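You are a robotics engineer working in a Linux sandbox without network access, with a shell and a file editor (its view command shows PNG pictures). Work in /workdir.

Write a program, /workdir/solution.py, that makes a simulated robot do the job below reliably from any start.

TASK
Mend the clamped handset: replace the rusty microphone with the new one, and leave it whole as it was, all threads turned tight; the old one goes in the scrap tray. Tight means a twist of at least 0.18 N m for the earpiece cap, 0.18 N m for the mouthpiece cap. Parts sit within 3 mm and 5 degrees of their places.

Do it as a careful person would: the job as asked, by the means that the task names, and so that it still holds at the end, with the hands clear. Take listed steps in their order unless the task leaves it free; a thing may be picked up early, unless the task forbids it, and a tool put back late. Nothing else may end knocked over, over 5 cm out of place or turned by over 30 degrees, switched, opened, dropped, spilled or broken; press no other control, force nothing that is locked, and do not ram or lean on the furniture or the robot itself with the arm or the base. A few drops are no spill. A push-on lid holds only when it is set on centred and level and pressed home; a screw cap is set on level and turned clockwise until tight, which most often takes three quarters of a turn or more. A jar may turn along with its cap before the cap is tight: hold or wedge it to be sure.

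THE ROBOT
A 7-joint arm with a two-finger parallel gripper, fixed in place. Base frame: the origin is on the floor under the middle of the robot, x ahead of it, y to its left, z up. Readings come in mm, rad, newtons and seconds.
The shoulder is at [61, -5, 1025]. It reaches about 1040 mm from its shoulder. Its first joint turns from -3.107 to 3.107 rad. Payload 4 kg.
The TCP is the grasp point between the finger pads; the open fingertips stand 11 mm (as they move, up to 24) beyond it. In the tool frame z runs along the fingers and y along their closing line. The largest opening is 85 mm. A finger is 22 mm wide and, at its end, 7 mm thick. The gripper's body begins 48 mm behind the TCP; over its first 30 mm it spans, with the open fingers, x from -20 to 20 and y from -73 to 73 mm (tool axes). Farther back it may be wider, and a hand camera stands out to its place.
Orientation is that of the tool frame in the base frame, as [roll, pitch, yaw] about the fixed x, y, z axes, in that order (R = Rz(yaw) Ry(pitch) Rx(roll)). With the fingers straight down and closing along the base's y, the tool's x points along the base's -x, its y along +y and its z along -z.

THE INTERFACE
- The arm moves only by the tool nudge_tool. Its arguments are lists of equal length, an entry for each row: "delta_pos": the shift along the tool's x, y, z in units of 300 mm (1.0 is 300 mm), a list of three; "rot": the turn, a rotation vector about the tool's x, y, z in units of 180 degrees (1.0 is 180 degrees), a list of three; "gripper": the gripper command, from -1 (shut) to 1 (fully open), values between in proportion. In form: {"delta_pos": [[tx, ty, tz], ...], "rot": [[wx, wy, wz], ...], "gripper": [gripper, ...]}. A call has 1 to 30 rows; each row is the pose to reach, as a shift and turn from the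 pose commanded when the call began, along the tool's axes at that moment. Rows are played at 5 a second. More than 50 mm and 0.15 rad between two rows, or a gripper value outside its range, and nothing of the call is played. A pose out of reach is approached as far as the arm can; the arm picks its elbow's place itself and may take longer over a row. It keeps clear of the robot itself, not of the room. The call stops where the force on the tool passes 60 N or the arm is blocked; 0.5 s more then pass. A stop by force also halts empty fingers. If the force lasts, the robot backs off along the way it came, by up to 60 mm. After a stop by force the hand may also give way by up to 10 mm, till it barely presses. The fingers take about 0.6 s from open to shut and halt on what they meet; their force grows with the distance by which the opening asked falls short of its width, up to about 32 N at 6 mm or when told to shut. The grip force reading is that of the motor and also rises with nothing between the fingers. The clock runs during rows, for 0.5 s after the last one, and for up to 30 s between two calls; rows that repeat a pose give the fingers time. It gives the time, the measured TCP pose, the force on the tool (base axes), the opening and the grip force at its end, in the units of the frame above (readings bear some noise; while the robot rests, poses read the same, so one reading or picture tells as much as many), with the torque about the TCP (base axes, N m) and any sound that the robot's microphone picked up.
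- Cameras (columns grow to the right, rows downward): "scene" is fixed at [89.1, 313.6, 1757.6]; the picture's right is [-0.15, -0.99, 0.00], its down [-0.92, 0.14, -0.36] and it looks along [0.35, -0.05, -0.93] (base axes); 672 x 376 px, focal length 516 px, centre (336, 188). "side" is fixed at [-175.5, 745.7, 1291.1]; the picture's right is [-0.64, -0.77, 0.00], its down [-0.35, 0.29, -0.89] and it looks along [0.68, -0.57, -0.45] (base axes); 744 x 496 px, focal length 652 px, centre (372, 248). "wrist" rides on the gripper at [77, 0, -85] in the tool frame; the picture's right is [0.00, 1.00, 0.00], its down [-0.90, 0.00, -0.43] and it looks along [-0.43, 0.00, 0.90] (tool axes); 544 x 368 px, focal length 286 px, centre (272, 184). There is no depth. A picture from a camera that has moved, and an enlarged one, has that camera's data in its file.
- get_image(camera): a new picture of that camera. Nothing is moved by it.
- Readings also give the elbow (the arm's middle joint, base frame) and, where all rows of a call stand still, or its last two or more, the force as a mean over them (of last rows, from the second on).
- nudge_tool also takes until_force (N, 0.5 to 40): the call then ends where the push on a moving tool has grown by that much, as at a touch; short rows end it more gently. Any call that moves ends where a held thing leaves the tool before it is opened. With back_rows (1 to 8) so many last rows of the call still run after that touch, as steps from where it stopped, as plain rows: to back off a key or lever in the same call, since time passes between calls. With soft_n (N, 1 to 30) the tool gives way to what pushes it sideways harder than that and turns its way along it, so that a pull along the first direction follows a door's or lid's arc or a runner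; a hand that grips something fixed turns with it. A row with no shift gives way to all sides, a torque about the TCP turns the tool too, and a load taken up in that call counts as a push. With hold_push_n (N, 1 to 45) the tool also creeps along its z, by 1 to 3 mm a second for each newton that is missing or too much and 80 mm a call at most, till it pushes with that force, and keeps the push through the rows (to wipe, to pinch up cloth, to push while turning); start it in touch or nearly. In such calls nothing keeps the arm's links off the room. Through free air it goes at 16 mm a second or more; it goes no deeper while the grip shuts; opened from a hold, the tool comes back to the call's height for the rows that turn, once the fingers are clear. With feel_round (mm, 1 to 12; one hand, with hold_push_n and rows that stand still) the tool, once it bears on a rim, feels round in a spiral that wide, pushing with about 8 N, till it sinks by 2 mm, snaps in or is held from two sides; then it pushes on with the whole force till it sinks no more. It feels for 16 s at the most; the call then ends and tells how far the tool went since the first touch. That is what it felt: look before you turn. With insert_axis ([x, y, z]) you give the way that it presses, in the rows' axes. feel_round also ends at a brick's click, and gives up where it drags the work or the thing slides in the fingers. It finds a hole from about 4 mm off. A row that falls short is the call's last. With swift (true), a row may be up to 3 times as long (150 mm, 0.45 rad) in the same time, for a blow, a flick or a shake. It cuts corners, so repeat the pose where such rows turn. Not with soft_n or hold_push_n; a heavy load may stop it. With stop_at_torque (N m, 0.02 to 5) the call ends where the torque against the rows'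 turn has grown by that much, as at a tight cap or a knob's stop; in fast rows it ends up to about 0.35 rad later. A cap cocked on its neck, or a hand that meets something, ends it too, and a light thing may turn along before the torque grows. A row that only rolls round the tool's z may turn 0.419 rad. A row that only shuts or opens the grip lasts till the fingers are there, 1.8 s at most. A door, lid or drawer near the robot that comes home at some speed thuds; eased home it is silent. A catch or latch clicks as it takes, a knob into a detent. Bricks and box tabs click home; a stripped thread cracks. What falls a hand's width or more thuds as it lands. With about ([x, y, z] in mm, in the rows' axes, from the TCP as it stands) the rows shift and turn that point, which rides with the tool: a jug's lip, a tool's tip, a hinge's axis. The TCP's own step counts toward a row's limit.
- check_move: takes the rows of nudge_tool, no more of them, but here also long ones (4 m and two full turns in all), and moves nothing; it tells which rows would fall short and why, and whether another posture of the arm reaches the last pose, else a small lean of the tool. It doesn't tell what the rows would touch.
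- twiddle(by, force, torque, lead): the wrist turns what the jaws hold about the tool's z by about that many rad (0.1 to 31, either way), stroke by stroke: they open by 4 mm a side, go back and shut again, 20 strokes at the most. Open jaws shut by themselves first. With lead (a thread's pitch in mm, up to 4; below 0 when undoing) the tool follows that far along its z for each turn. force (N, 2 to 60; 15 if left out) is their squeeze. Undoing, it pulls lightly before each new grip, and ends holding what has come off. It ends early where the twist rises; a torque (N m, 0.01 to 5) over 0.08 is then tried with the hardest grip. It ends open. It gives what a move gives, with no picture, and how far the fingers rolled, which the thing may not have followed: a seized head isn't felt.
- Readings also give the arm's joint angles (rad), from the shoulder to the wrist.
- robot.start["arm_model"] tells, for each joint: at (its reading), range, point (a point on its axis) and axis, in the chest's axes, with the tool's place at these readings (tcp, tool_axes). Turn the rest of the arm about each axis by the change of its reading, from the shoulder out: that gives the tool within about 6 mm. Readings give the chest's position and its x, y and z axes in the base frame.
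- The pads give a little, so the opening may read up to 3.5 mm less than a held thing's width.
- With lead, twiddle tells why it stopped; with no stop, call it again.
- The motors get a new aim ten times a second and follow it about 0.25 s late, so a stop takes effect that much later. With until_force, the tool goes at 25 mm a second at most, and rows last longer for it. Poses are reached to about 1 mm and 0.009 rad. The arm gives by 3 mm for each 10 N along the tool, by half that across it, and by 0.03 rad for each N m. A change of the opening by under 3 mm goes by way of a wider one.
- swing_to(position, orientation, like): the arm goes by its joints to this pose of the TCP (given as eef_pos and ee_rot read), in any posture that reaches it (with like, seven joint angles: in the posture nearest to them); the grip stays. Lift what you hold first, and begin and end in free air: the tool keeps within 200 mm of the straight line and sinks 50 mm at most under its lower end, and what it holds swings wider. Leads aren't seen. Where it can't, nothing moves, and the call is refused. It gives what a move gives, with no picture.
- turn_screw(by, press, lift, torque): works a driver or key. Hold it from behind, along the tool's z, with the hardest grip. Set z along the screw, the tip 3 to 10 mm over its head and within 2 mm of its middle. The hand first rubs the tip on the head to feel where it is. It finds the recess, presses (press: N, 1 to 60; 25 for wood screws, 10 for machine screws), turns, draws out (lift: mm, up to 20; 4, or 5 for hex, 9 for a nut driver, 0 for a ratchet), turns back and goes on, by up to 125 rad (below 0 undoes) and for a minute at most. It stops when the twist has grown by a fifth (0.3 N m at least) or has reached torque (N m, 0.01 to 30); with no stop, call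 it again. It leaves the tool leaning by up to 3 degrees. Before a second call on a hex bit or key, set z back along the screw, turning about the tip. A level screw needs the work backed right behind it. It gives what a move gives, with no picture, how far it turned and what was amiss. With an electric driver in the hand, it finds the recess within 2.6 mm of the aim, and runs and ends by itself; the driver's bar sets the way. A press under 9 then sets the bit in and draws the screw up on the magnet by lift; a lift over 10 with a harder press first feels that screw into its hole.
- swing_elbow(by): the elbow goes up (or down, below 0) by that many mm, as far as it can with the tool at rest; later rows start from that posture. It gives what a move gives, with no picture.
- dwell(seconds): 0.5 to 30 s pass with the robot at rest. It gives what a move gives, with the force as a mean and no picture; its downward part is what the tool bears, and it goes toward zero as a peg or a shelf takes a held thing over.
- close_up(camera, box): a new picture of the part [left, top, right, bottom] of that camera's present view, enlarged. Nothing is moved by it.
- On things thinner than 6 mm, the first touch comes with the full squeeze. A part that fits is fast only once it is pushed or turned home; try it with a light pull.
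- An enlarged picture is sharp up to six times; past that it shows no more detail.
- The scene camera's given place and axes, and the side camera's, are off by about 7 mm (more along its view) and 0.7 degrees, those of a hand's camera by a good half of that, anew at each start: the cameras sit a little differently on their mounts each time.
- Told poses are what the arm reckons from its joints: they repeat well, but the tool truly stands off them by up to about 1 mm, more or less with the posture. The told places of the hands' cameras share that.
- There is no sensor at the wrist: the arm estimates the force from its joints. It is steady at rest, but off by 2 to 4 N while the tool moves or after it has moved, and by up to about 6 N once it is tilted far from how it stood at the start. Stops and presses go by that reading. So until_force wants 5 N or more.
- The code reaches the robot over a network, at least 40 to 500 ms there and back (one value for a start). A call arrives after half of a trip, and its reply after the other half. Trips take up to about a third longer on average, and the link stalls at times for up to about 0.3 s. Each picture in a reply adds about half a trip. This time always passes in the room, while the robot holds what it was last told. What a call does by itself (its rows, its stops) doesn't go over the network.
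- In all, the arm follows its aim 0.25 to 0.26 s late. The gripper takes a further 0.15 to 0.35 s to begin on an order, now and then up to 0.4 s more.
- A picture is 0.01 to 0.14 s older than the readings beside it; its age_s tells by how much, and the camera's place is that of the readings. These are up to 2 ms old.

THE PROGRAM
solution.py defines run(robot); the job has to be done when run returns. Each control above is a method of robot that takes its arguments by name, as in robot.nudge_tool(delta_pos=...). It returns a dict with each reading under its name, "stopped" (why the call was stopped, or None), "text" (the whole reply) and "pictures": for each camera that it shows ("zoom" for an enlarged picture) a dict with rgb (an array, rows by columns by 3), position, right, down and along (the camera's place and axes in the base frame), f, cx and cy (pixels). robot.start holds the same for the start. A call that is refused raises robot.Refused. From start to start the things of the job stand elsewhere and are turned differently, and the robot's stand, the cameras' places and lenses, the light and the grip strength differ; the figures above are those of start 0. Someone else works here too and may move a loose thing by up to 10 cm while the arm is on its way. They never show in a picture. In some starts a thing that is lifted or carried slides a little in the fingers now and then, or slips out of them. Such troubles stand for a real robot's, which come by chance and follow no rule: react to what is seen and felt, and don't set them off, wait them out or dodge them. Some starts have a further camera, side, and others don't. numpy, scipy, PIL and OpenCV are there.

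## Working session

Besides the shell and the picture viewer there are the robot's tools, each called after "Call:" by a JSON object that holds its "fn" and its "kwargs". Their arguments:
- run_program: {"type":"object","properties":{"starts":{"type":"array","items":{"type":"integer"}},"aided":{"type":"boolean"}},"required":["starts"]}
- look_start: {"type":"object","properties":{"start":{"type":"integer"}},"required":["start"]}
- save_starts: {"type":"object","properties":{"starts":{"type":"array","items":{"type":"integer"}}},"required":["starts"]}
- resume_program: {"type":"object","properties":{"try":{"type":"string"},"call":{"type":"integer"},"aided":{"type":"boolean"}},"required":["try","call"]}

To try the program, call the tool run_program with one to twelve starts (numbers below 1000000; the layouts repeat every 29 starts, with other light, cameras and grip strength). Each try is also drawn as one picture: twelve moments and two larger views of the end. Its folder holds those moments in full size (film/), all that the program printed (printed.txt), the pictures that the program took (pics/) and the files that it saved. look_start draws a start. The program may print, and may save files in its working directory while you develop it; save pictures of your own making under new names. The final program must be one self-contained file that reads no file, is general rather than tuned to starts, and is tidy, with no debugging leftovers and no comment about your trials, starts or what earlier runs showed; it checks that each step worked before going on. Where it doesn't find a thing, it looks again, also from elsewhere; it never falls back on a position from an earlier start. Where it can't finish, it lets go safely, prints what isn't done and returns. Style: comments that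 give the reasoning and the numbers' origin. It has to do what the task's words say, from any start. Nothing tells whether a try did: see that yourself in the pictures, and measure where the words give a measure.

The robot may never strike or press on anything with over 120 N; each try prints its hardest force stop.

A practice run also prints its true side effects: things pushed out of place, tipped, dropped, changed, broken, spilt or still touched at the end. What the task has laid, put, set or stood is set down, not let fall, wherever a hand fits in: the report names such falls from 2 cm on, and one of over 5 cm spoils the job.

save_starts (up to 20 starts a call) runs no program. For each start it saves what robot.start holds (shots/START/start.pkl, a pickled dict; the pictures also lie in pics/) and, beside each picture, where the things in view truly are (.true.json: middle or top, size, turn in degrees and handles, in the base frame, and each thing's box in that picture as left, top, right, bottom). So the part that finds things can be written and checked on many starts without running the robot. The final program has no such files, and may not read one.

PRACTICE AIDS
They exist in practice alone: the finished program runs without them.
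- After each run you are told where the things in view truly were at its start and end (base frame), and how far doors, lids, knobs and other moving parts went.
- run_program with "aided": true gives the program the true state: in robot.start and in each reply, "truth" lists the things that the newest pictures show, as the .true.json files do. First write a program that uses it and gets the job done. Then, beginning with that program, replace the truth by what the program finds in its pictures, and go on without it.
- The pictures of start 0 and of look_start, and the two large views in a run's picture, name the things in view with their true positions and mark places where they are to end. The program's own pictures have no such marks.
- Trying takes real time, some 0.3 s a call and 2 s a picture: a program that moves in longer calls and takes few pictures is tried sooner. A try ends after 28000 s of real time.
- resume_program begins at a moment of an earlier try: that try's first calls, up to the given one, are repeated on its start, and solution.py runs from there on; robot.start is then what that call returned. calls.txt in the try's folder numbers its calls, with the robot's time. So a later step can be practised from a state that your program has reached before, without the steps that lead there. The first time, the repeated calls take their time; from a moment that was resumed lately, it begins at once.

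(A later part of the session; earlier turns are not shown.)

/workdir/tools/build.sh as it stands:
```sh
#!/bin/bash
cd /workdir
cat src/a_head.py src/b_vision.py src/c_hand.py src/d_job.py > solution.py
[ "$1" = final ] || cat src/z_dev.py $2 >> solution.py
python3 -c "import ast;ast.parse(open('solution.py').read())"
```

Call:
{"fn": "run_program", "kwargs": {"starts": [225,109,242,104], "aided": true}}

```text
start 225: the program ran to its end; ended at 342 s after 159 calls; force stops 0; side effects: none; picture: runs/038_start225/film.png
truly, at the start (base frame, mm): new microphone middle [492.0, 377.0, 749.0], turned 25.0 degrees; earpiece cap middle [407.0, 343.0, 802.0], turned -45.0 degrees; mouthpiece cap middle [513.0, 237.0, 803.0], turned -45.0 degrees; scrap tray top [317.0, 195.0, 744.0], turned 130.0 degrees; blue lead middle [87.0, 497.0, 742.0]; blue plug middle [189.0, 560.0, 744.0], turned -45.0 degrees; blue plug middle [150.0, 599.0, 744.0], turned -45.0 degrees; green lead middle [-1.0, 586.0, 742.0]; green plug middle [101.0, 648.0, 744.0], turned -45.0 degrees; pocket router middle [272.0, 632.0, 768.0], turned -45.0 degrees; travel speaker middle [197.0, 699.0, 775.0], turned -45.0 degrees; green plug middle [61.0, 688.0, 744.0], turned -45.0 degrees
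truly, at the end (base frame, mm): new microphone middle [512.0, 237.0, 802.0], turned 13.0 degrees; earpiece cap middle [407.0, 343.0, 802.0], turned -48.0 degrees; mouthpiece cap middle [513.0, 237.0, 803.0], turned 8.0 degrees; rusty microphone middle [316.0, 195.0, 753.0], turned -45.0 degrees; scrap tray top [317.0, 195.0, 744.0], turned 130.0 degrees; scrap tray middle [317.0, 195.0, 755.0], turned -50.0 degrees; handset leaflet middle [634.0, 492.0, 873.0], turned -35.0 degrees; pocket router middle [272.0, 632.0, 768.0], turned -45.0 degrees; blue plug middle [189.0, 560.0, 744.0], turned -45.0 degrees; television power button middle [654.0, 654.0, 1060.0], slid to -0.0 (shut 0.0, open 2.0); blue lead middle [87.0, 497.0, 742.0]; blue plug middle [150.0, 599.0, 744.0], turned -45.0 degrees
truly, parts that move: television power button slides from 0 (shut) to 2 (open) mm: -0 at the start, -0 to -0 on the way, -0 at the end
t=341.9 calls=159 overlook=2 find_tray=1 search:new=1 parking_spot=2 locate:mouthpiece=7 pick_up:mouthpiece=2 lower=4 locate:rusty=2 find_rust=2 pick_up:rusty=1 locate:new=2 pick_up:new=1 tighten:mouthpiece=1 tighten:earpiece=1 locate:earpiece=2

start 109: the program ran to its end; ended at 368 s after 165 calls; force stops 0; side effects: none; picture: runs/038_start109/film.png
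truly, at the start (base frame, mm): new microphone middle [492.0, 377.0, 749.0], turned 25.0 degrees; earpiece cap middle [407.0, 343.0, 802.0], turned -45.0 degrees; mouthpiece cap middle [513.0, 237.0, 803.0], turned -45.0 degrees; scrap tray top [317.0, 195.0, 744.0], turned 130.0 degrees; scrap tray middle [317.0, 195.0, 755.0], turned -50.0 degrees; handset leaflet middle [634.0, 492.0, 873.0], turned -35.0 degrees
truly, at the end (base frame, mm): new microphone middle [513.0, 237.0, 802.0], turned 13.0 degrees; earpiece cap middle [407.0, 343.0, 802.0], turned -48.0 degrees; mouthpiece cap middle [513.0, 237.0, 803.0], turned 7.0 degrees; rusty microphone middle [317.0, 195.0, 753.0], turned -43.0 degrees; scrap tray top [317.0, 195.0, 744.0], turned 130.0 degrees; scrap tray middle [317.0, 195.0, 755.0], turned -50.0 degrees; handset leaflet middle [634.0, 492.0, 873.0], turned -35.0 degrees; pocket router middle [272.0, 632.0, 768.0], turned -45.0 degrees; blue plug middle [189.0, 560.0, 744.0], turned -45.0 degrees; television power button middle [655.0, 654.0, 1060.0], slid to -0.0 (shut 0.0, open 2.0); blue lead middle [87.0, 497.0, 742.0]; blue plug middle [150.0, 599.0, 744.0], turned -45.0 degrees
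truly, parts that move: television power button slides from 0 (shut) to 2 (open) mm: -0 at the start, -0 to -0 on the way, -0 at the end
t=367.9 calls=165 overlook=2 find_tray=1 search:new=1 parking_spot=2 locate:mouthpiece=7 pick_up:mouthpiece=2 lower=4 locate:rusty=2 find_rust=2 pick_up:rusty=1 locate:new=2 pick_up:new=1 tighten:mouthpiece=1 tighten:earpiece=1 locate:earpiece=2

start 242: the program ran to its end; ended at 387 s after 163 calls; force stops 0; side effects: none; picture: runs/038_start242/film.png
truly, at the start (base frame, mm): new microphone middle [400.0, 270.0, 749.0], turned -117.0 degrees; earpiece cap middle [336.0, 484.0, 802.0], turned -45.0 degrees; mouthpiece cap middle [442.0, 378.0, 803.0], turned -45.0 degrees; scrap tray top [235.0, 374.0, 744.0], turned 158.0 degrees; scrap tray middle [235.0, 374.0, 755.0], turned -22.0 degrees
truly, at the end (base frame, mm): new microphone middle [443.0, 378.0, 802.0], turned -116.0 degrees; earpiece cap middle [336.0, 484.0, 802.0], turned -53.0 degrees; mouthpiece cap middle [442.0, 378.0, 803.0], turned 5.0 degrees; rusty microphone middle [236.0, 374.0, 753.0], turned -45.0 degrees; scrap tray top [235.0, 374.0, 744.0], turned 158.0 degrees; handset leaflet middle [457.0, 629.0, 873.0], turned -46.0 degrees; scrap tray middle [235.0, 374.0, 755.0], turned -22.0 degrees; pocket router middle [201.0, 774.0, 768.0], turned -45.0 degrees; blue plug middle [119.0, 701.0, 744.0], turned -45.0 degrees; television power button middle [584.0, 796.0, 1060.0], slid to -0.0 (shut 0.0, open 2.0); blue lead middle [16.0, 639.0, 742.0]; blue plug middle [79.0, 741.0, 744.0], turned -45.0 degrees
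truly, parts that move: television power button slides from 0 (shut) to 2 (open) mm: -0 at the start, -0 to -0 on the way, -0 at the end
t=387.2 calls=163 overlook=2 find_tray=1 search:new=2 parking_spot=2 locate:mouthpiece=7 pick_up:mouthpiece=2 lower=4 locate:rusty=2 find_rust=2 pick_up:rusty=1 locate:new=3 pick_up:new=2 tighten:mouthpiece=1 tighten:earpiece=1 locate:earpiece=2

start 104: the program ran to its end; ended at 381 s after 172 calls; force stops 0; side effects: none; picture: runs/038_start104/film.png
truly, at the start (base frame, mm): new microphone middle [708.0, 309.0, 749.0], turned 108.0 degrees; earpiece cap middle [513.0, 449.0, 802.0], turned -45.0 degrees; mouthpiece cap middle [619.0, 343.0, 803.0], turned -45.0 degrees; scrap tray top [439.0, 342.0, 744.0], turned -37.0 degrees; blue lead middle [193.0, 603.0, 742.0]; green lead middle [105.0, 692.0, 742.0]; blue plug middle [295.0, 666.0, 744.0], turned -45.0 degrees; scrap tray middle [439.0, 342.0, 755.0], turned 143.0 degrees; blue plug middle [256.0, 706.0, 744.0], turned -45.0 degrees
truly, at the end (base frame, mm): new microphone middle [619.0, 344.0, 802.0], turned 114.0 degrees; earpiece cap middle [513.0, 449.0, 802.0], turned -47.0 degrees; mouthpiece cap middle [619.0, 343.0, 803.0], turned 13.0 degrees; rusty microphone middle [438.0, 341.0, 753.0], turned -45.0 degrees; scrap tray top [439.0, 342.0, 744.0], turned -37.0 degrees; scrap tray middle [439.0, 342.0, 755.0], turned 143.0 degrees; handset leaflet middle [737.0, 583.0, 873.0], turned -37.0 degrees; pocket router middle [378.0, 738.0, 768.0], turned -45.0 degrees; blue plug middle [295.0, 666.0, 744.0], turned -45.0 degrees; television power button middle [761.0, 761.0, 1060.0], slid to -0.0 (shut 0.0, open 2.0);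 blue lead middle [193.0, 603.0, 742.0]; blue plug middle [256.0, 706.0, 744.0], turned -45.0 degrees
truly, parts that move: television power button slides from 0 (shut) to 2 (open) mm: -0 at the start, -0 to -0 on the way, -0 at the end
t=380.9 calls=172 overlook=3 find_tray=1 search:new=1 parking_spot=2 locate:mouthpiece=7 pick_up:mouthpiece=2 lower=4 locate:rusty=2 find_rust=2 pick_up:rusty=1 locate:new=2 pick_up:new=1 tighten:mouthpiece=1 tighten:earpiece=1 locate:earpiece=2
```

```bash
cd /workdir; for s in 225 109 242 104; do echo == $s; grep -A9 "feel_round" runs/038_start$s/log.txt | grep -E "nudge" | sed -E 's/ q\[[^]]*\]//; s/ Tz[-0-9.]+//; s/ y[-0-9.]+//; s/ g[-0-9.]+//; s/\{.hold_push_n[^}]*\}/FEEL/; s/\{.until_force.: 6.0\}/UF/; s/(stopped in row [0-9]+).*/\1/; s/ +#[0-9]+ nudge//' | cut -c1-90; done; tools/build.sh final; awk 'length>100' solution.py; cp solution.py /tmp/final_v2.py; diff /tmp/final_v1.py solution.py
```

```text
== 225
 t184.9 p[513.0, 237.3, 823.8] w35.6 Fz4.2 FEEL stopped in row 3
 t186.2 p[513.0, 237.4, 823.8] w35.6 Fz2.5 UF stopped in row 3
 t188.0 p[513.0, 237.3, 823.8] w50.5 Fz0.6   
 t189.2 p[512.9, 237.8, 847.2] w50.5 Fz1.0   
 t190.3 p[511.7, 237.8, 868.1] w50.5 Fz1.5   
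 t216.3 p[513.4, 237.2, 821.8] w51.5 Fz3.7 FEEL stopped in row 3
 t217.6 p[513.4, 237.2, 821.8] w51.5 Fz3.1 UF stopped in row 3
 t219.3 p[513.4, 237.1, 821.8] w66.3 Fz2.6   
 t220.7 p[514.2, 237.2, 856.1] w66.3 Fz0.9   
 t221.9 p[513.7, 238.0, 867.8] w66.3 Fz1.3   
== 109
 t192.9 p[513.2, 236.4, 827.1] w35.6 Fz0.7 FEEL stopped in row 3
 t194.2 p[513.2, 236.5, 827.1] w35.6 Fz0.6 UF stopped in row 3
 t196.2 p[513.2, 236.5, 827.1] w50.4 Fz-0.2   
 t197.5 p[512.9, 236.1, 849.9] w50.4 Fz0.7   
 t235.2 p[512.8, 237.0, 821.6] w51.7 Fz8.6 FEEL  
 t236.5 p[512.8, 237.0, 821.6] w51.7 Fz2.6 UF stopped in row 3
 t238.4 p[513.8, 239.8, 821.8] w65.9 Fz0.2   
 t239.9 p[513.7, 239.4, 855.3] w65.9 Fz-0.4   
 t241.2 p[514.5, 239.6, 867.1] w65.9 Fz-0.5   
== 242
 t220.2 p[442.6, 379.3, 823.6] w36.0 Fz2.0 FEEL stopped in row 3
 t221.8 p[442.5, 379.3, 823.6] w36.0 Fz1.4 UF stopped in row 3
 t224.2 p[442.6, 379.4, 823.6] w49.6 Fz0.8   
 t225.6 p[442.4, 378.7, 846.4] w49.6 Fz-0.3   
 t227.1 p[442.2, 378.3, 867.0] w49.6 Fz0.5   
== 104
 t204.3 p[618.4, 344.2, 824.3] w35.5 Fz2.3 FEEL stopped in row 3
 t205.9 p[618.2, 344.2, 824.3] w35.5 Fz2.0 UF stopped in row 3
 t208.3 p[618.3, 344.2, 824.3] w50.3 Fz1.3   
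 t209.7 p[618.5, 344.8, 847.1] w50.3 Fz-0.3   
 t211.1 p[618.3, 344.4, 868.3] w50.3 Fz-0.2   
 t242.5 p[618.9, 343.5, 823.3] w52.5 Fz0.5 FEEL stopped in row 3
 t244.1 p[618.9, 343.5, 823.3] w52.5 Fz-0.3 UF stopped in row 3
 t246.5 p[618.9, 343.5, 823.3] w65.9 Fz-0.5   
 t248.1 p[618.6, 343.5, 857.3] w65.9 Fz-0.5   
 t249.6 p[618.9, 343.3, 868.5] w65.9 Fz-0.3   
607a608,620
>     def straighten(self):
>         """Swing into the plain posture, the shoulder facing the hand and the elbow up.
> 
>         With the shoulder turned well away, the first joint could run into its end later on.
>         The hand stays about where it is, which must be in free air.
>         """
>         joints, toward = self.reply["joint angles"], bearing(self.tcp)
>         if abs(joints[0] - toward) > 0.7:
>             yaw = self.easy_yaw(self.tcp)
>             self.adopt(self.robot.swing_to(
>                 position=self.tcp.tolist(), orientation=[np.pi, 0.0, wrap(yaw)],
>                 like=[toward, abs(joints[1]), 0.0, joints[3], 0.0, joints[5], yaw - toward]))
> 
634a648,653
>     def feel_in(self):
>         """Feel round, pressing lightly, till a part that bears on a rim sinks past it."""
>         self.follow([(self.aim, self.aim_turn)] * 3, hold_push_n=8.0, feel_round=2.5)
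>         self.adopt(self.reply)
>         self.guarded(self.aim - 5 * UP)  # end on a plain touch, after which the arm stops pushing
> 
1248c1267,1271
<         if self.lower(top, start) < 3:
---
>         excess = self.lower(top, start)
>         if 3 <= excess < SEAT_DEPTH + 2:  # it bears on the neck's rim: there is little play
>             self.hand.feel_in()
>             excess = (self.held_top() - top)[2]
>         if excess < 3:
1272a1296
>         hand.straighten()
```

```bash
cd /workdir && grep -m1 -B14 -A12 "feel_round" runs/038_start109/log.txt | grep -v close_up | sed -E 's/ q\[[^]]*\]//; s/ Tz[-0-9.]+//; s/ y[-0-9.]+ / /; s/array//g; s/\{.hold_push_n[^}]*\}/FEEL/; s/\{.until_force.: 6.0\}/UF/; s/(stopped in row [0-9]+).*/\1/; s/new microphone/mic/' | cut -c1-120
```

```text
  > lower
      read mic [513.   235.92 855.08] -> (([513.  , 236.22, 851.27]), ([0.04, 0.12]), 13.8, 19)
   #94 nudge t186.8 p[514.2, 237.4, 838.0] w35.6 g39.9 Fz-1.2   
      TRUE mic [514.0, 237.0, 813.0] 14.0 0
      read mic [514.2  237.72 822.07] -> (([514.51, 237.35, 822.05]), ([0.05, 0.07]), 13.8, 19)
   #96 nudge t188.7 p[514.3, 237.4, 833.6] w35.6 g39.7 Fz1.1 UF stopped in row 5
      TRUE mic [514.0, 237.0, 809.0] 14.0 0
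   #97 nudge t189.9 p[513.9, 237.3, 833.3] w35.6 g39.8 Fz1.0 UF stopped in row 3
      TRUE mic [514.0, 237.0, 808.0] 14.0 0
      read mic [514.21 237.25 817.35] -> (([514.02, 237.13, 817.32]), ([-0.08,  0.03]), 13.8, 19)
  < lower 6.409836550966247
   #99 nudge t192.9 p[513.2, 236.4, 827.1] w35.6 g39.5 Fz0.7 FEEL stopped in row 3
      TEXT the tool went since the first touch: [-0.6, -0.9, -6.1]
      TRUE mic [513.0, 236.0, 802.0] 13.0 0
   #100 nudge t194.2 p[513.2, 236.5, 827.1] w35.6 g39.5 Fz0.6 UF stopped in row 3
      TRUE mic [513.0, 237.0, 802.0] 13.0 0
      read mic [513.21 236.29 811.12] -> (([513.36, 236.4 , 810.94]), ([0.39, 0.22]), 13.4, 19)
   #102 nudge t196.2 p[513.2, 236.5, 827.1] w50.4 g0.1 Fz-0.2   
   #103 nudge t197.5 p[512.9, 236.1, 849.9] w50.4 g0.0 Fz0.7   
  > locate:new
   #104 nudge t198.7 p[513.5, 236.7, 866.5] w50.4 g0.1 Fz0.2   
      read mic [513.36 236.4  810.94] -> (([513.11, 236.43, 811.06]), ([0.18, 0.1 ]), 13.4, 19)
```

Call:
{"fn": "run_program", "kwargs": {"starts": [300,301,302,303,304,305,306,307,308,309,310,311]}}

```text
start 300: the program ran to its end; ended at 325 s after 147 calls; force stops 0; side effects: none; picture: runs/039_start300/film.png
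truly, at the start (base frame, mm): new microphone middle [400.0, 270.0, 749.0], turned -117.0 degrees; earpiece cap middle [336.0, 484.0, 802.0], turned -45.0 degrees; mouthpiece cap middle [442.0, 378.0, 803.0], turned -45.0 degrees; scrap tray top [235.0, 374.0, 744.0], turned 158.0 degrees
truly, at the end (base frame, mm): new microphone middle [441.0, 378.0, 802.0], turned -112.0 degrees; earpiece cap middle [336.0, 484.0, 802.0], turned -52.0 degrees; mouthpiece cap middle [442.0, 378.0, 803.0], turned -17.0 degrees; rusty microphone middle [235.0, 375.0, 753.0], turned -45.0 degrees; scrap tray top [235.0, 374.0, 744.0], turned 158.0 degrees; handset leaflet middle [457.0, 629.0, 873.0], turned -46.0 degrees; scrap tray middle [235.0, 374.0, 755.0], turned -22.0 degrees; pocket router middle [201.0, 774.0, 768.0], turned -45.0 degrees; blue plug middle [119.0, 701.0, 744.0], turned -45.0 degrees; television power button middle [584.0, 796.0, 1060.0], slid to -0.0 (shut 0.0, open 2.0); blue lead middle [16.0, 639.0, 742.0]; blue plug middle [79.0, 741.0, 744.0], turned -45.0 degrees
truly, parts that move: television power button slides from 0 (shut) to 2 (open) mm: -0 at the start, -0 to -0 on the way, -0 at the end
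Done: find the parts
Done: take off the mouthpiece cap
Done: put the rusty microphone in the scrap tray
Done: seat the new microphone
Done: screw the mouthpiece cap on tight
Done: make sure that the earpiece cap is tight

start 301: the program ran to its end; ended at 388 s after 152 calls; force stops 0; side effects: none; picture: runs/039_start301/film.png
truly, at the start (base frame, mm): new microphone middle [660.0, 137.0, 749.0], turned -6.0 degrees; earpiece cap middle [513.0, 378.0, 802.0], turned -45.0 degrees; mouthpiece cap middle [619.0, 272.0, 803.0], turned -45.0 degrees; scrap tray top [433.0, 241.0, 744.0], turned 161.0 degrees; scrap tray middle [433.0, 241.0, 755.0], turned -19.0 degrees
truly, at the end (base frame, mm): new microphone middle [619.0, 272.0, 802.0], turned 7.0 degrees; earpiece cap middle [513.0, 378.0, 802.0], turned -49.0 degrees; mouthpiece cap middle [619.0, 272.0, 803.0], turned 21.0 degrees; rusty microphone middle [432.0, 242.0, 753.0], turned -45.0 degrees; scrap tray top [433.0, 242.0, 744.0], turned 161.0 degrees; handset leaflet middle [677.0, 517.0, 873.0], turned -56.0 degrees; scrap tray middle [433.0, 242.0, 755.0], turned -19.0 degrees; pocket router middle [378.0, 668.0, 768.0], turned -45.0 degrees; blue plug middle [295.0, 595.0, 744.0], turned -45.0 degrees; television power button middle [761.0, 690.0, 1060.0], slid to -0.0 (shut 0.0, open 2.0); blue lead middle [193.0, 533.0, 742.0]; blue plug middle [256.0, 635.0, 744.0], turned -45.0 degrees
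truly, parts that move: television power button slides from 0 (shut) to 2 (open) mm: -0 at the start, -0 to -0 on the way, -0 at the end
Done: find the parts
Done: take off the mouthpiece cap
Done: put the rusty microphone in the scrap tray
Done: seat the new microphone
Done: screw the mouthpiece cap on tight
Done: make sure that the earpiece cap is tight

start 302: the program ran to its end; ended at 362 s after 150 calls; force stops 0; side effects: none; picture: runs/039_start302/film.png
truly, at the start (base frame, mm): new microphone middle [418.0, 211.0, 749.0], turned -127.0 degrees; earpiece cap middle [442.0, 378.0, 802.0], turned -45.0 degrees; mouthpiece cap middle [548.0, 272.0, 803.0], turned -45.0 degrees; scrap tray top [305.0, 297.0, 744.0], turned 140.0 degrees; blue lead middle [122.0, 533.0, 742.0]; scrap tray middle [305.0, 297.0, 755.0], turned -40.0 degrees; blue plug middle [225.0, 595.0, 744.0], turned -45.0 degrees; blue plug middle [185.0, 635.0, 744.0], turned -45.0 degrees; green lead middle [34.0, 621.0, 742.0]; pocket router middle [307.0, 668.0, 768.0], turned -45.0 degrees; green plug middle [136.0, 684.0, 744.0], turned -45.0 degrees; travel speaker middle [232.0, 734.0, 775.0], turned -45.0 degrees
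truly, at the end (base frame, mm): new microphone middle [548.0, 273.0, 802.0], turned -126.0 degrees; earpiece cap middle [442.0, 378.0, 802.0], turned -47.0 degrees; mouthpiece cap middle [548.0, 272.0, 803.0], turned 5.0 degrees; rusty microphone middle [304.0, 295.0, 753.0], turned -45.0 degrees; scrap tray top [305.0, 297.0, 744.0], turned 140.0 degrees; handset leaflet middle [596.0, 544.0, 873.0], turned -58.0 degrees; scrap tray middle [305.0, 297.0, 755.0], turned -40.0 degrees; pocket router middle [307.0, 668.0, 768.0], turned -45.0 degrees; blue plug middle [225.0, 595.0, 744.0], turned -45.0 degrees; blue lead middle [122.0, 533.0, 742.0]; blue plug middle [185.0, 635.0, 744.0], turned -45.0 degrees
Done: find the parts
Done: take off the mouthpiece cap
Done: put the rusty microphone in the scrap tray
Done: seat the new microphone
Done: screw the mouthpiece cap on tight
Done: make sure that the earpiece cap is tight

start 303: the program ran to its end; ended at 370 s after 145 calls; force stops 0; side effects: none; picture: runs/039_start303/film.png
truly, at the start (base frame, mm): new microphone middle [407.0, 340.0, 749.0], turned 59.0 degrees; earpiece cap middle [477.0, 484.0, 802.0], turned -45.0 degrees; mouthpiece cap middle [583.0, 378.0, 803.0], turned -45.0 degrees; scrap tray top [313.0, 513.0, 744.0], turned 173.0 degrees; scrap tray middle [313.0, 513.0, 755.0], turned -7.0 degrees; blue lead middle [158.0, 639.0, 742.0]; blue plug middle [260.0, 701.0, 744.0], turned -45.0 degrees
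truly, at the end (base frame, mm): new microphone middle [583.0, 378.0, 802.0], turned 52.0 degrees; earpiece cap middle [477.0, 484.0, 802.0], turned -48.0 degrees; mouthpiece cap middle [583.0, 378.0, 803.0], turned 16.0 degrees; rusty microphone middle [313.0, 512.0, 753.0], turned -49.0 degrees; scrap tray top [313.0, 513.0, 744.0], turned 173.0 degrees; scrap tray middle [313.0, 513.0, 755.0], turned -7.0 degrees; handset leaflet middle [672.0, 657.0, 873.0], turned -47.0 degrees; pocket router middle [342.0, 774.0, 768.0], turned -45.0 degrees; blue plug middle [260.0, 701.0, 744.0], turned -45.0 degrees; television power button middle [725.0, 796.0, 1060.0], slid to -0.0 (shut 0.0, open 2.0); blue lead middle [158.0, 639.0, 742.0]; blue plug middle [220.0, 741.0, 744.0], turned -45.0 degrees
truly, parts that move: television power button slides from 0 (shut) to 2 (open) mm: -0 at the start, -0 to -0 on the way, -0 at the end
Done: find the parts
Done: take off the mouthpiece cap
Done: put the rusty microphone in the scrap tray
Done: seat the new microphone
Done: screw the mouthpiece cap on tight
Done: make sure that the earpiece cap is tight

start 304: the program ran to its end; ended at 349 s after 152 calls; force stops 0; side effects: none; picture: runs/039_start304/film.png
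truly, at the start (base frame, mm): new microphone middle [627.0, 334.0, 749.0], turned 3.0 degrees; earpiece cap middle [442.0, 520.0, 802.0], turned -45.0 degrees; mouthpiece cap middle [548.0, 414.0, 803.0], turned -45.0 degrees; scrap tray top [363.0, 401.0, 744.0], turned -17.0 degrees
truly, at the end (base frame, mm): new microphone middle [548.0, 414.0, 802.0], turned 12.0 degrees; earpiece cap middle [442.0, 520.0, 802.0], turned -51.0 degrees; mouthpiece cap middle [548.0, 414.0, 803.0], turned 19.0 degrees; rusty microphone middle [365.0, 403.0, 753.0], turned -42.0 degrees; scrap tray top [363.0, 402.0, 744.0], turned -17.0 degrees; scrap tray middle [363.0, 402.0, 755.0], turned 163.0 degrees; handset leaflet middle [674.0, 637.0, 873.0], turned -35.0 degrees; pocket router middle [307.0, 809.0, 768.0], turned -45.0 degrees; blue plug middle [225.0, 737.0, 744.0], turned -45.0 degrees; television power button middle [690.0, 831.0, 1060.0], slid to -0.0 (shut 0.0, open 2.0); blue lead middle [122.0, 674.0, 742.0]; blue plug middle [185.0, 776.0, 744.0], turned -45.0 degrees
truly, parts that move: television power button slides from 0 (shut) to 2 (open) mm: -0 at the start, -0 to -0 on the way, -0 at the end
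Done: find the parts
Done: take off the mouthpiece cap
Done: put the rusty microphone in the scrap tray
Done: seat the new microphone
Done: screw the mouthpiece cap on tight
Done: make sure that the earpiece cap is tight

start 305: the program ran to its end; ended at 350 s after 173 calls; force stops 0; side effects: none; picture: runs/039_start305/film.png
truly, at the start (base frame, mm): new microphone middle [396.0, 539.0, 749.0], turned -19.0 degrees; earpiece cap middle [477.0, 484.0, 802.0], turned -45.0 degrees; mouthpiece cap middle [583.0, 378.0, 803.0], turned -45.0 degrees; scrap tray top [325.0, 448.0, 744.0], turned 142.0 degrees
truly, at the end (base frame, mm): new microphone middle [583.0, 379.0, 802.0], turned -39.0 degrees; earpiece cap middle [477.0, 484.0, 802.0], turned -49.0 degrees; mouthpiece cap middle [583.0, 378.0, 803.0], turned 15.0 degrees; rusty microphone middle [325.0, 449.0, 753.0], turned -45.0 degrees; scrap tray top [325.0, 448.0, 744.0], turned 142.0 degrees; scrap tray middle [325.0, 448.0, 755.0], turned -38.0 degrees; handset leaflet middle [677.0, 630.0, 873.0], turned -50.0 degrees; pocket router middle [342.0, 774.0, 768.0], turned -45.0 degrees; blue plug middle [260.0, 701.0, 744.0], turned -45.0 degrees; television power button middle [725.0, 796.0, 1060.0], slid to -0.0 (shut 0.0, open 2.0); blue lead middle [158.0, 639.0, 742.0]; blue plug middle [220.0, 741.0, 744.0], turned -45.0 degrees
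truly, parts that move: television power button slides from 0 (shut) to 2 (open) mm: -0 at the start, -0 to -0 on the way, -0 at the end
Done: find the parts
Done: take off the mouthpiece cap
Done: put the rusty microphone in the scrap tray
Done: seat the new microphone
Done: screw the mouthpiece cap on tight
Done: make sure that the earpiece cap is tight

start 306: the program ran to its end; ended at 370 s after 177 calls; force stops 0; side effects: none; picture: runs/039_start306/film.png
truly, at the start (base frame, mm): new microphone middle [345.0, 282.0, 749.0], turned 148.0 degrees; earpiece cap middle [407.0, 484.0, 802.0], turned -45.0 degrees; mouthpiece cap middle [513.0, 378.0, 803.0], turned -45.0 degrees; scrap tray top [273.0, 443.0, 744.0], turned 109.0 degrees
truly, at the end (base frame, mm): new microphone middle [513.0, 378.0, 802.0], turned 151.0 degrees; earpiece cap middle [407.0, 484.0, 802.0], turned -54.0 degrees; mouthpiece cap middle [513.0, 378.0, 803.0], turned 19.0 degrees; rusty microphone middle [274.0, 443.0, 753.0], turned -45.0 degrees; scrap tray top [273.0, 443.0, 744.0], turned 109.0 degrees; scrap tray middle [273.0, 443.0, 755.0], turned -71.0 degrees; handset leaflet middle [675.0, 608.0, 873.0], turned -41.0 degrees; pocket router middle [272.0, 774.0, 768.0], turned -45.0 degrees; blue plug middle [189.0, 701.0, 744.0], turned -45.0 degrees; television power button middle [655.0, 796.0, 1060.0], slid to -0.0 (shut 0.0, open 2.0); blue lead middle [87.0, 639.0, 742.0]; blue plug middle [150.0, 741.0, 744.0], turned -45.0 degrees
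truly, parts that move: television power button slides from 0 (shut) to 2 (open) mm: -0 at the start, -0 to -0 on the way, -0 at the end
Done: find the parts
Done: take off the mouthpiece cap
Done: put the rusty microphone in the scrap tray
Done: seat the new microphone
Done: screw the mouthpiece cap on tight
Done: make sure that the earpiece cap is tight

start 307: the program ran to its end; ended at 342 s after 168 calls; force stops 0; side effects: none; picture: runs/039_start307/film.png
truly, at the start (base frame, mm): new microphone middle [708.0, 309.0, 749.0], turned 108.0 degrees; earpiece cap middle [513.0, 449.0, 802.0], turned -45.0 degrees; mouthpiece cap middle [619.0, 343.0, 803.0], turned -45.0 degrees; scrap tray top [439.0, 342.0, 744.0], turned -37.0 degrees; scrap tray middle [439.0, 342.0, 755.0], turned 143.0 degrees
truly, at the end (base frame, mm): new microphone middle [619.0, 343.0, 802.0], turned 113.0 degrees; earpiece cap middle [513.0, 449.0, 802.0], turned -50.0 degrees; mouthpiece cap middle [619.0, 343.0, 803.0], turned 14.0 degrees; rusty microphone middle [439.0, 342.0, 753.0], turned -45.0 degrees; scrap tray top [439.0, 342.0, 744.0], turned -37.0 degrees; scrap tray middle [439.0, 342.0, 755.0], turned 143.0 degrees; handset leaflet middle [737.0, 583.0, 873.0], turned -37.0 degrees; pocket router middle [378.0, 738.0, 768.0], turned -45.0 degrees; blue plug middle [295.0, 666.0, 744.0], turned -45.0 degrees; television power button middle [761.0, 761.0, 1060.0], slid to -0.0 (shut 0.0, open 2.0); blue lead middle [193.0, 603.0, 742.0]; blue plug middle [256.0, 706.0, 744.0], turned -45.0 degrees
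truly, parts that move: television power button slides from 0 (shut) to 2 (open) mm: -0 at the start, -0 to -0 on the way, -0 at the end
Done: find the parts
Done: take off the mouthpiece cap
Done: put the rusty microphone in the scrap tray
Done: seat the new microphone
Done: screw the mouthpiece cap on tight
Done: make sure that the earpiece cap is tight

start 308: the program ran to its end; ended at 351 s after 152 calls; force stops 0; side effects: none; picture: runs/039_start308/film.png
truly, at the start (base frame, mm): new microphone middle [568.0, 290.0, 749.0], turned -169.0 degrees; earpiece cap middle [407.0, 484.0, 802.0], turned -45.0 degrees; mouthpiece cap middle [513.0, 378.0, 803.0], turned -45.0 degrees; scrap tray top [348.0, 351.0, 744.0], turned -80.0 degrees; scrap tray middle [348.0, 351.0, 755.0], turned 100.0 degrees; blue lead middle [87.0, 639.0, 742.0]; blue plug middle [189.0, 701.0, 744.0], turned -45.0 degrees
truly, at the end (base frame, mm): new microphone middle [513.0, 378.0, 802.0], turned -160.0 degrees; earpiece cap middle [407.0, 484.0, 802.0], turned -54.0 degrees; mouthpiece cap middle [513.0, 378.0, 803.0], turned 20.0 degrees; rusty microphone middle [349.0, 350.0, 753.0], turned -45.0 degrees; scrap tray top [348.0, 351.0, 744.0], turned -80.0 degrees; handset leaflet middle [609.0, 560.0, 873.0], turned -62.0 degrees; scrap tray middle [348.0, 351.0, 755.0], turned 100.0 degrees; pocket router middle [272.0, 774.0, 768.0], turned -45.0 degrees; blue plug middle [189.0, 701.0, 744.0], turned -45.0 degrees; television power button middle [655.0, 796.0, 1060.0], slid to -0.0 (shut 0.0, open 2.0); blue lead middle [87.0, 639.0, 742.0]; blue plug middle [150.0, 741.0, 744.0], turned -45.0 degrees
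truly, parts that move: television power button slides from 0 (shut) to 2 (open) mm: -0 at the start, -0 to -0 on the way, -0 at the end
Done: find the parts
Done: take off the mouthpiece cap
Done: put the rusty microphone in the scrap tray
Done: seat the new microphone
Done: screw the mouthpiece cap on tight
Done: make sure that the earpiece cap is tight

start 309: the program ran to its end; ended at 330 s after 149 calls; force stops 0; side effects: none; picture: runs/039_start309/film.png
truly, at the start (base frame, mm): new microphone middle [494.0, 170.0, 749.0], turned 21.0 degrees; earpiece cap middle [442.0, 378.0, 802.0], turned -45.0 degrees; mouthpiece cap middle [548.0, 272.0, 803.0], turned -45.0 degrees; scrap tray top [355.0, 256.0, 744.0], turned 21.0 degrees; scrap tray middle [355.0, 256.0, 755.0], turned -159.0 degrees
truly, at the end (base frame, mm): new microphone middle [548.0, 273.0, 802.0], turned 28.0 degrees; earpiece cap middle [442.0, 378.0, 802.0], turned -46.0 degrees; mouthpiece cap middle [548.0, 272.0, 803.0], turned -3.0 degrees; rusty microphone middle [354.0, 256.0, 753.0], turned -45.0 degrees; scrap tray top [355.0, 256.0, 744.0], turned 21.0 degrees; scrap tray middle [355.0, 256.0, 755.0], turned -159.0 degrees; handset leaflet middle [649.0, 607.0, 873.0], turned -48.0 degrees; pocket router middle [307.0, 668.0, 768.0], turned -45.0 degrees; blue plug middle [225.0, 595.0, 744.0], turned -45.0 degrees; television power button middle [690.0, 690.0, 1060.0], slid to -0.0 (shut 0.0, open 2.0); blue lead middle [122.0, 533.0, 742.0]; blue plug middle [185.0, 635.0, 744.0], turned -45.0 degrees
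truly, parts that move: television power button slides from 0 (shut) to 2 (open) mm: -0 at the start, -0 to -0 on the way, -0 at the end
Done: find the parts
Done: take off the mouthpiece cap
Done: put the rusty microphone in the scrap tray
Done: seat the new microphone
Done: screw the mouthpiece cap on tight
Done: make sure that the earpiece cap is tight

start 310: the program ran to its end; ended at 346 s after 161 calls; force stops 0; side effects: none; picture: runs/039_start310/film.png
truly, at the start (base frame, mm): new microphone middle [656.0, 268.0, 749.0], turned -104.0 degrees; earpiece cap middle [477.0, 484.0, 802.0], turned -45.0 degrees; mouthpiece cap middle [583.0, 378.0, 803.0], turned -45.0 degrees; scrap tray top [419.0, 311.0, 744.0], turned 129.0 degrees; scrap tray middle [419.0, 311.0, 755.0], turned -51.0 degrees
truly, at the end (base frame, mm): new microphone middle [583.0, 379.0, 802.0], turned -93.0 degrees; earpiece cap middle [477.0, 484.0, 802.0], turned -48.0 degrees; mouthpiece cap middle [583.0, 378.0, 803.0], turned 18.0 degrees; rusty microphone middle [419.0, 311.0, 753.0], turned -45.0 degrees; scrap tray top [420.0, 311.0, 744.0], turned 129.0 degrees; scrap tray middle [420.0, 311.0, 755.0], turned -51.0 degrees; handset leaflet middle [729.0, 649.0, 873.0], turned -41.0 degrees; pocket router middle [342.0, 774.0, 768.0], turned -45.0 degrees; blue plug middle [260.0, 701.0, 744.0], turned -45.0 degrees; blue lead middle [158.0, 639.0, 742.0]; blue plug middle [220.0, 741.0, 744.0], turned -45.0 degrees
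Done: find the parts
Done: take off the mouthpiece cap
Done: put the rusty microphone in the scrap tray
Done: seat the new microphone
Done: screw the mouthpiece cap on tight
Done: make sure that the earpiece cap is tight

start 311: the program ran to its end; ended at 368 s after 148 calls; force stops 0; side effects: none; picture: runs/039_start311/film.png
truly, at the start (base frame, mm): new microphone middle [438.0, 125.0, 749.0], turned -159.0 degrees; earpiece cap middle [371.0, 378.0, 802.0], turned -45.0 degrees; mouthpiece cap middle [477.0, 272.0, 803.0], turned -45.0 degrees; scrap tray top [322.0, 247.0, 744.0], turned 134.0 degrees; blue lead middle [52.0, 533.0, 742.0]; blue plug middle [154.0, 595.0, 744.0], turned -45.0 degrees; blue plug middle [114.0, 635.0, 744.0], turned -45.0 degrees; pocket router middle [236.0, 668.0, 768.0], turned -45.0 degrees; scrap tray middle [322.0, 247.0, 755.0], turned -46.0 degrees; green plug middle [66.0, 684.0, 744.0], turned -45.0 degrees; green lead middle [-36.0, 621.0, 742.0]; travel speaker middle [161.0, 734.0, 775.0], turned -45.0 degrees; green plug middle [26.0, 723.0, 744.0], turned -45.0 degrees
truly, at the end (base frame, mm): new microphone middle [477.0, 272.0, 802.0], turned -145.0 degrees; earpiece cap middle [371.0, 378.0, 802.0], turned -45.0 degrees; mouthpiece cap middle [477.0, 272.0, 803.0], turned -22.0 degrees; rusty microphone middle [321.0, 247.0, 753.0], turned 45.0 degrees; scrap tray top [322.0, 248.0, 744.0], turned 134.0 degrees; scrap tray middle [322.0, 248.0, 755.0], turned -46.0 degrees; handset leaflet middle [576.0, 584.0, 873.0], turned -47.0 degrees; pocket router middle [236.0, 668.0, 768.0], turned -45.0 degrees; blue plug middle [154.0, 595.0, 744.0], turned -45.0 degrees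; television power button middle [619.0, 690.0, 1060.0], slid to -0.0 (shut 0.0, open 2.0); blue lead middle [52.0, 533.0, 742.0]; blue plug middle [114.0, 635.0, 744.0], turned -45.0 degrees
truly, parts that move: television power button slides from 0 (shut) to 2 (open) mm: -0 at the start, -0 to -0 on the way, -0 at the end
Done: find the parts
Done: take off the mouthpiece cap
Done: put the rusty microphone in the scrap tray
Done: seat the new microphone
Done: screw the mouthpiece cap on tight
Done: make sure that the earpiece cap is tight
```

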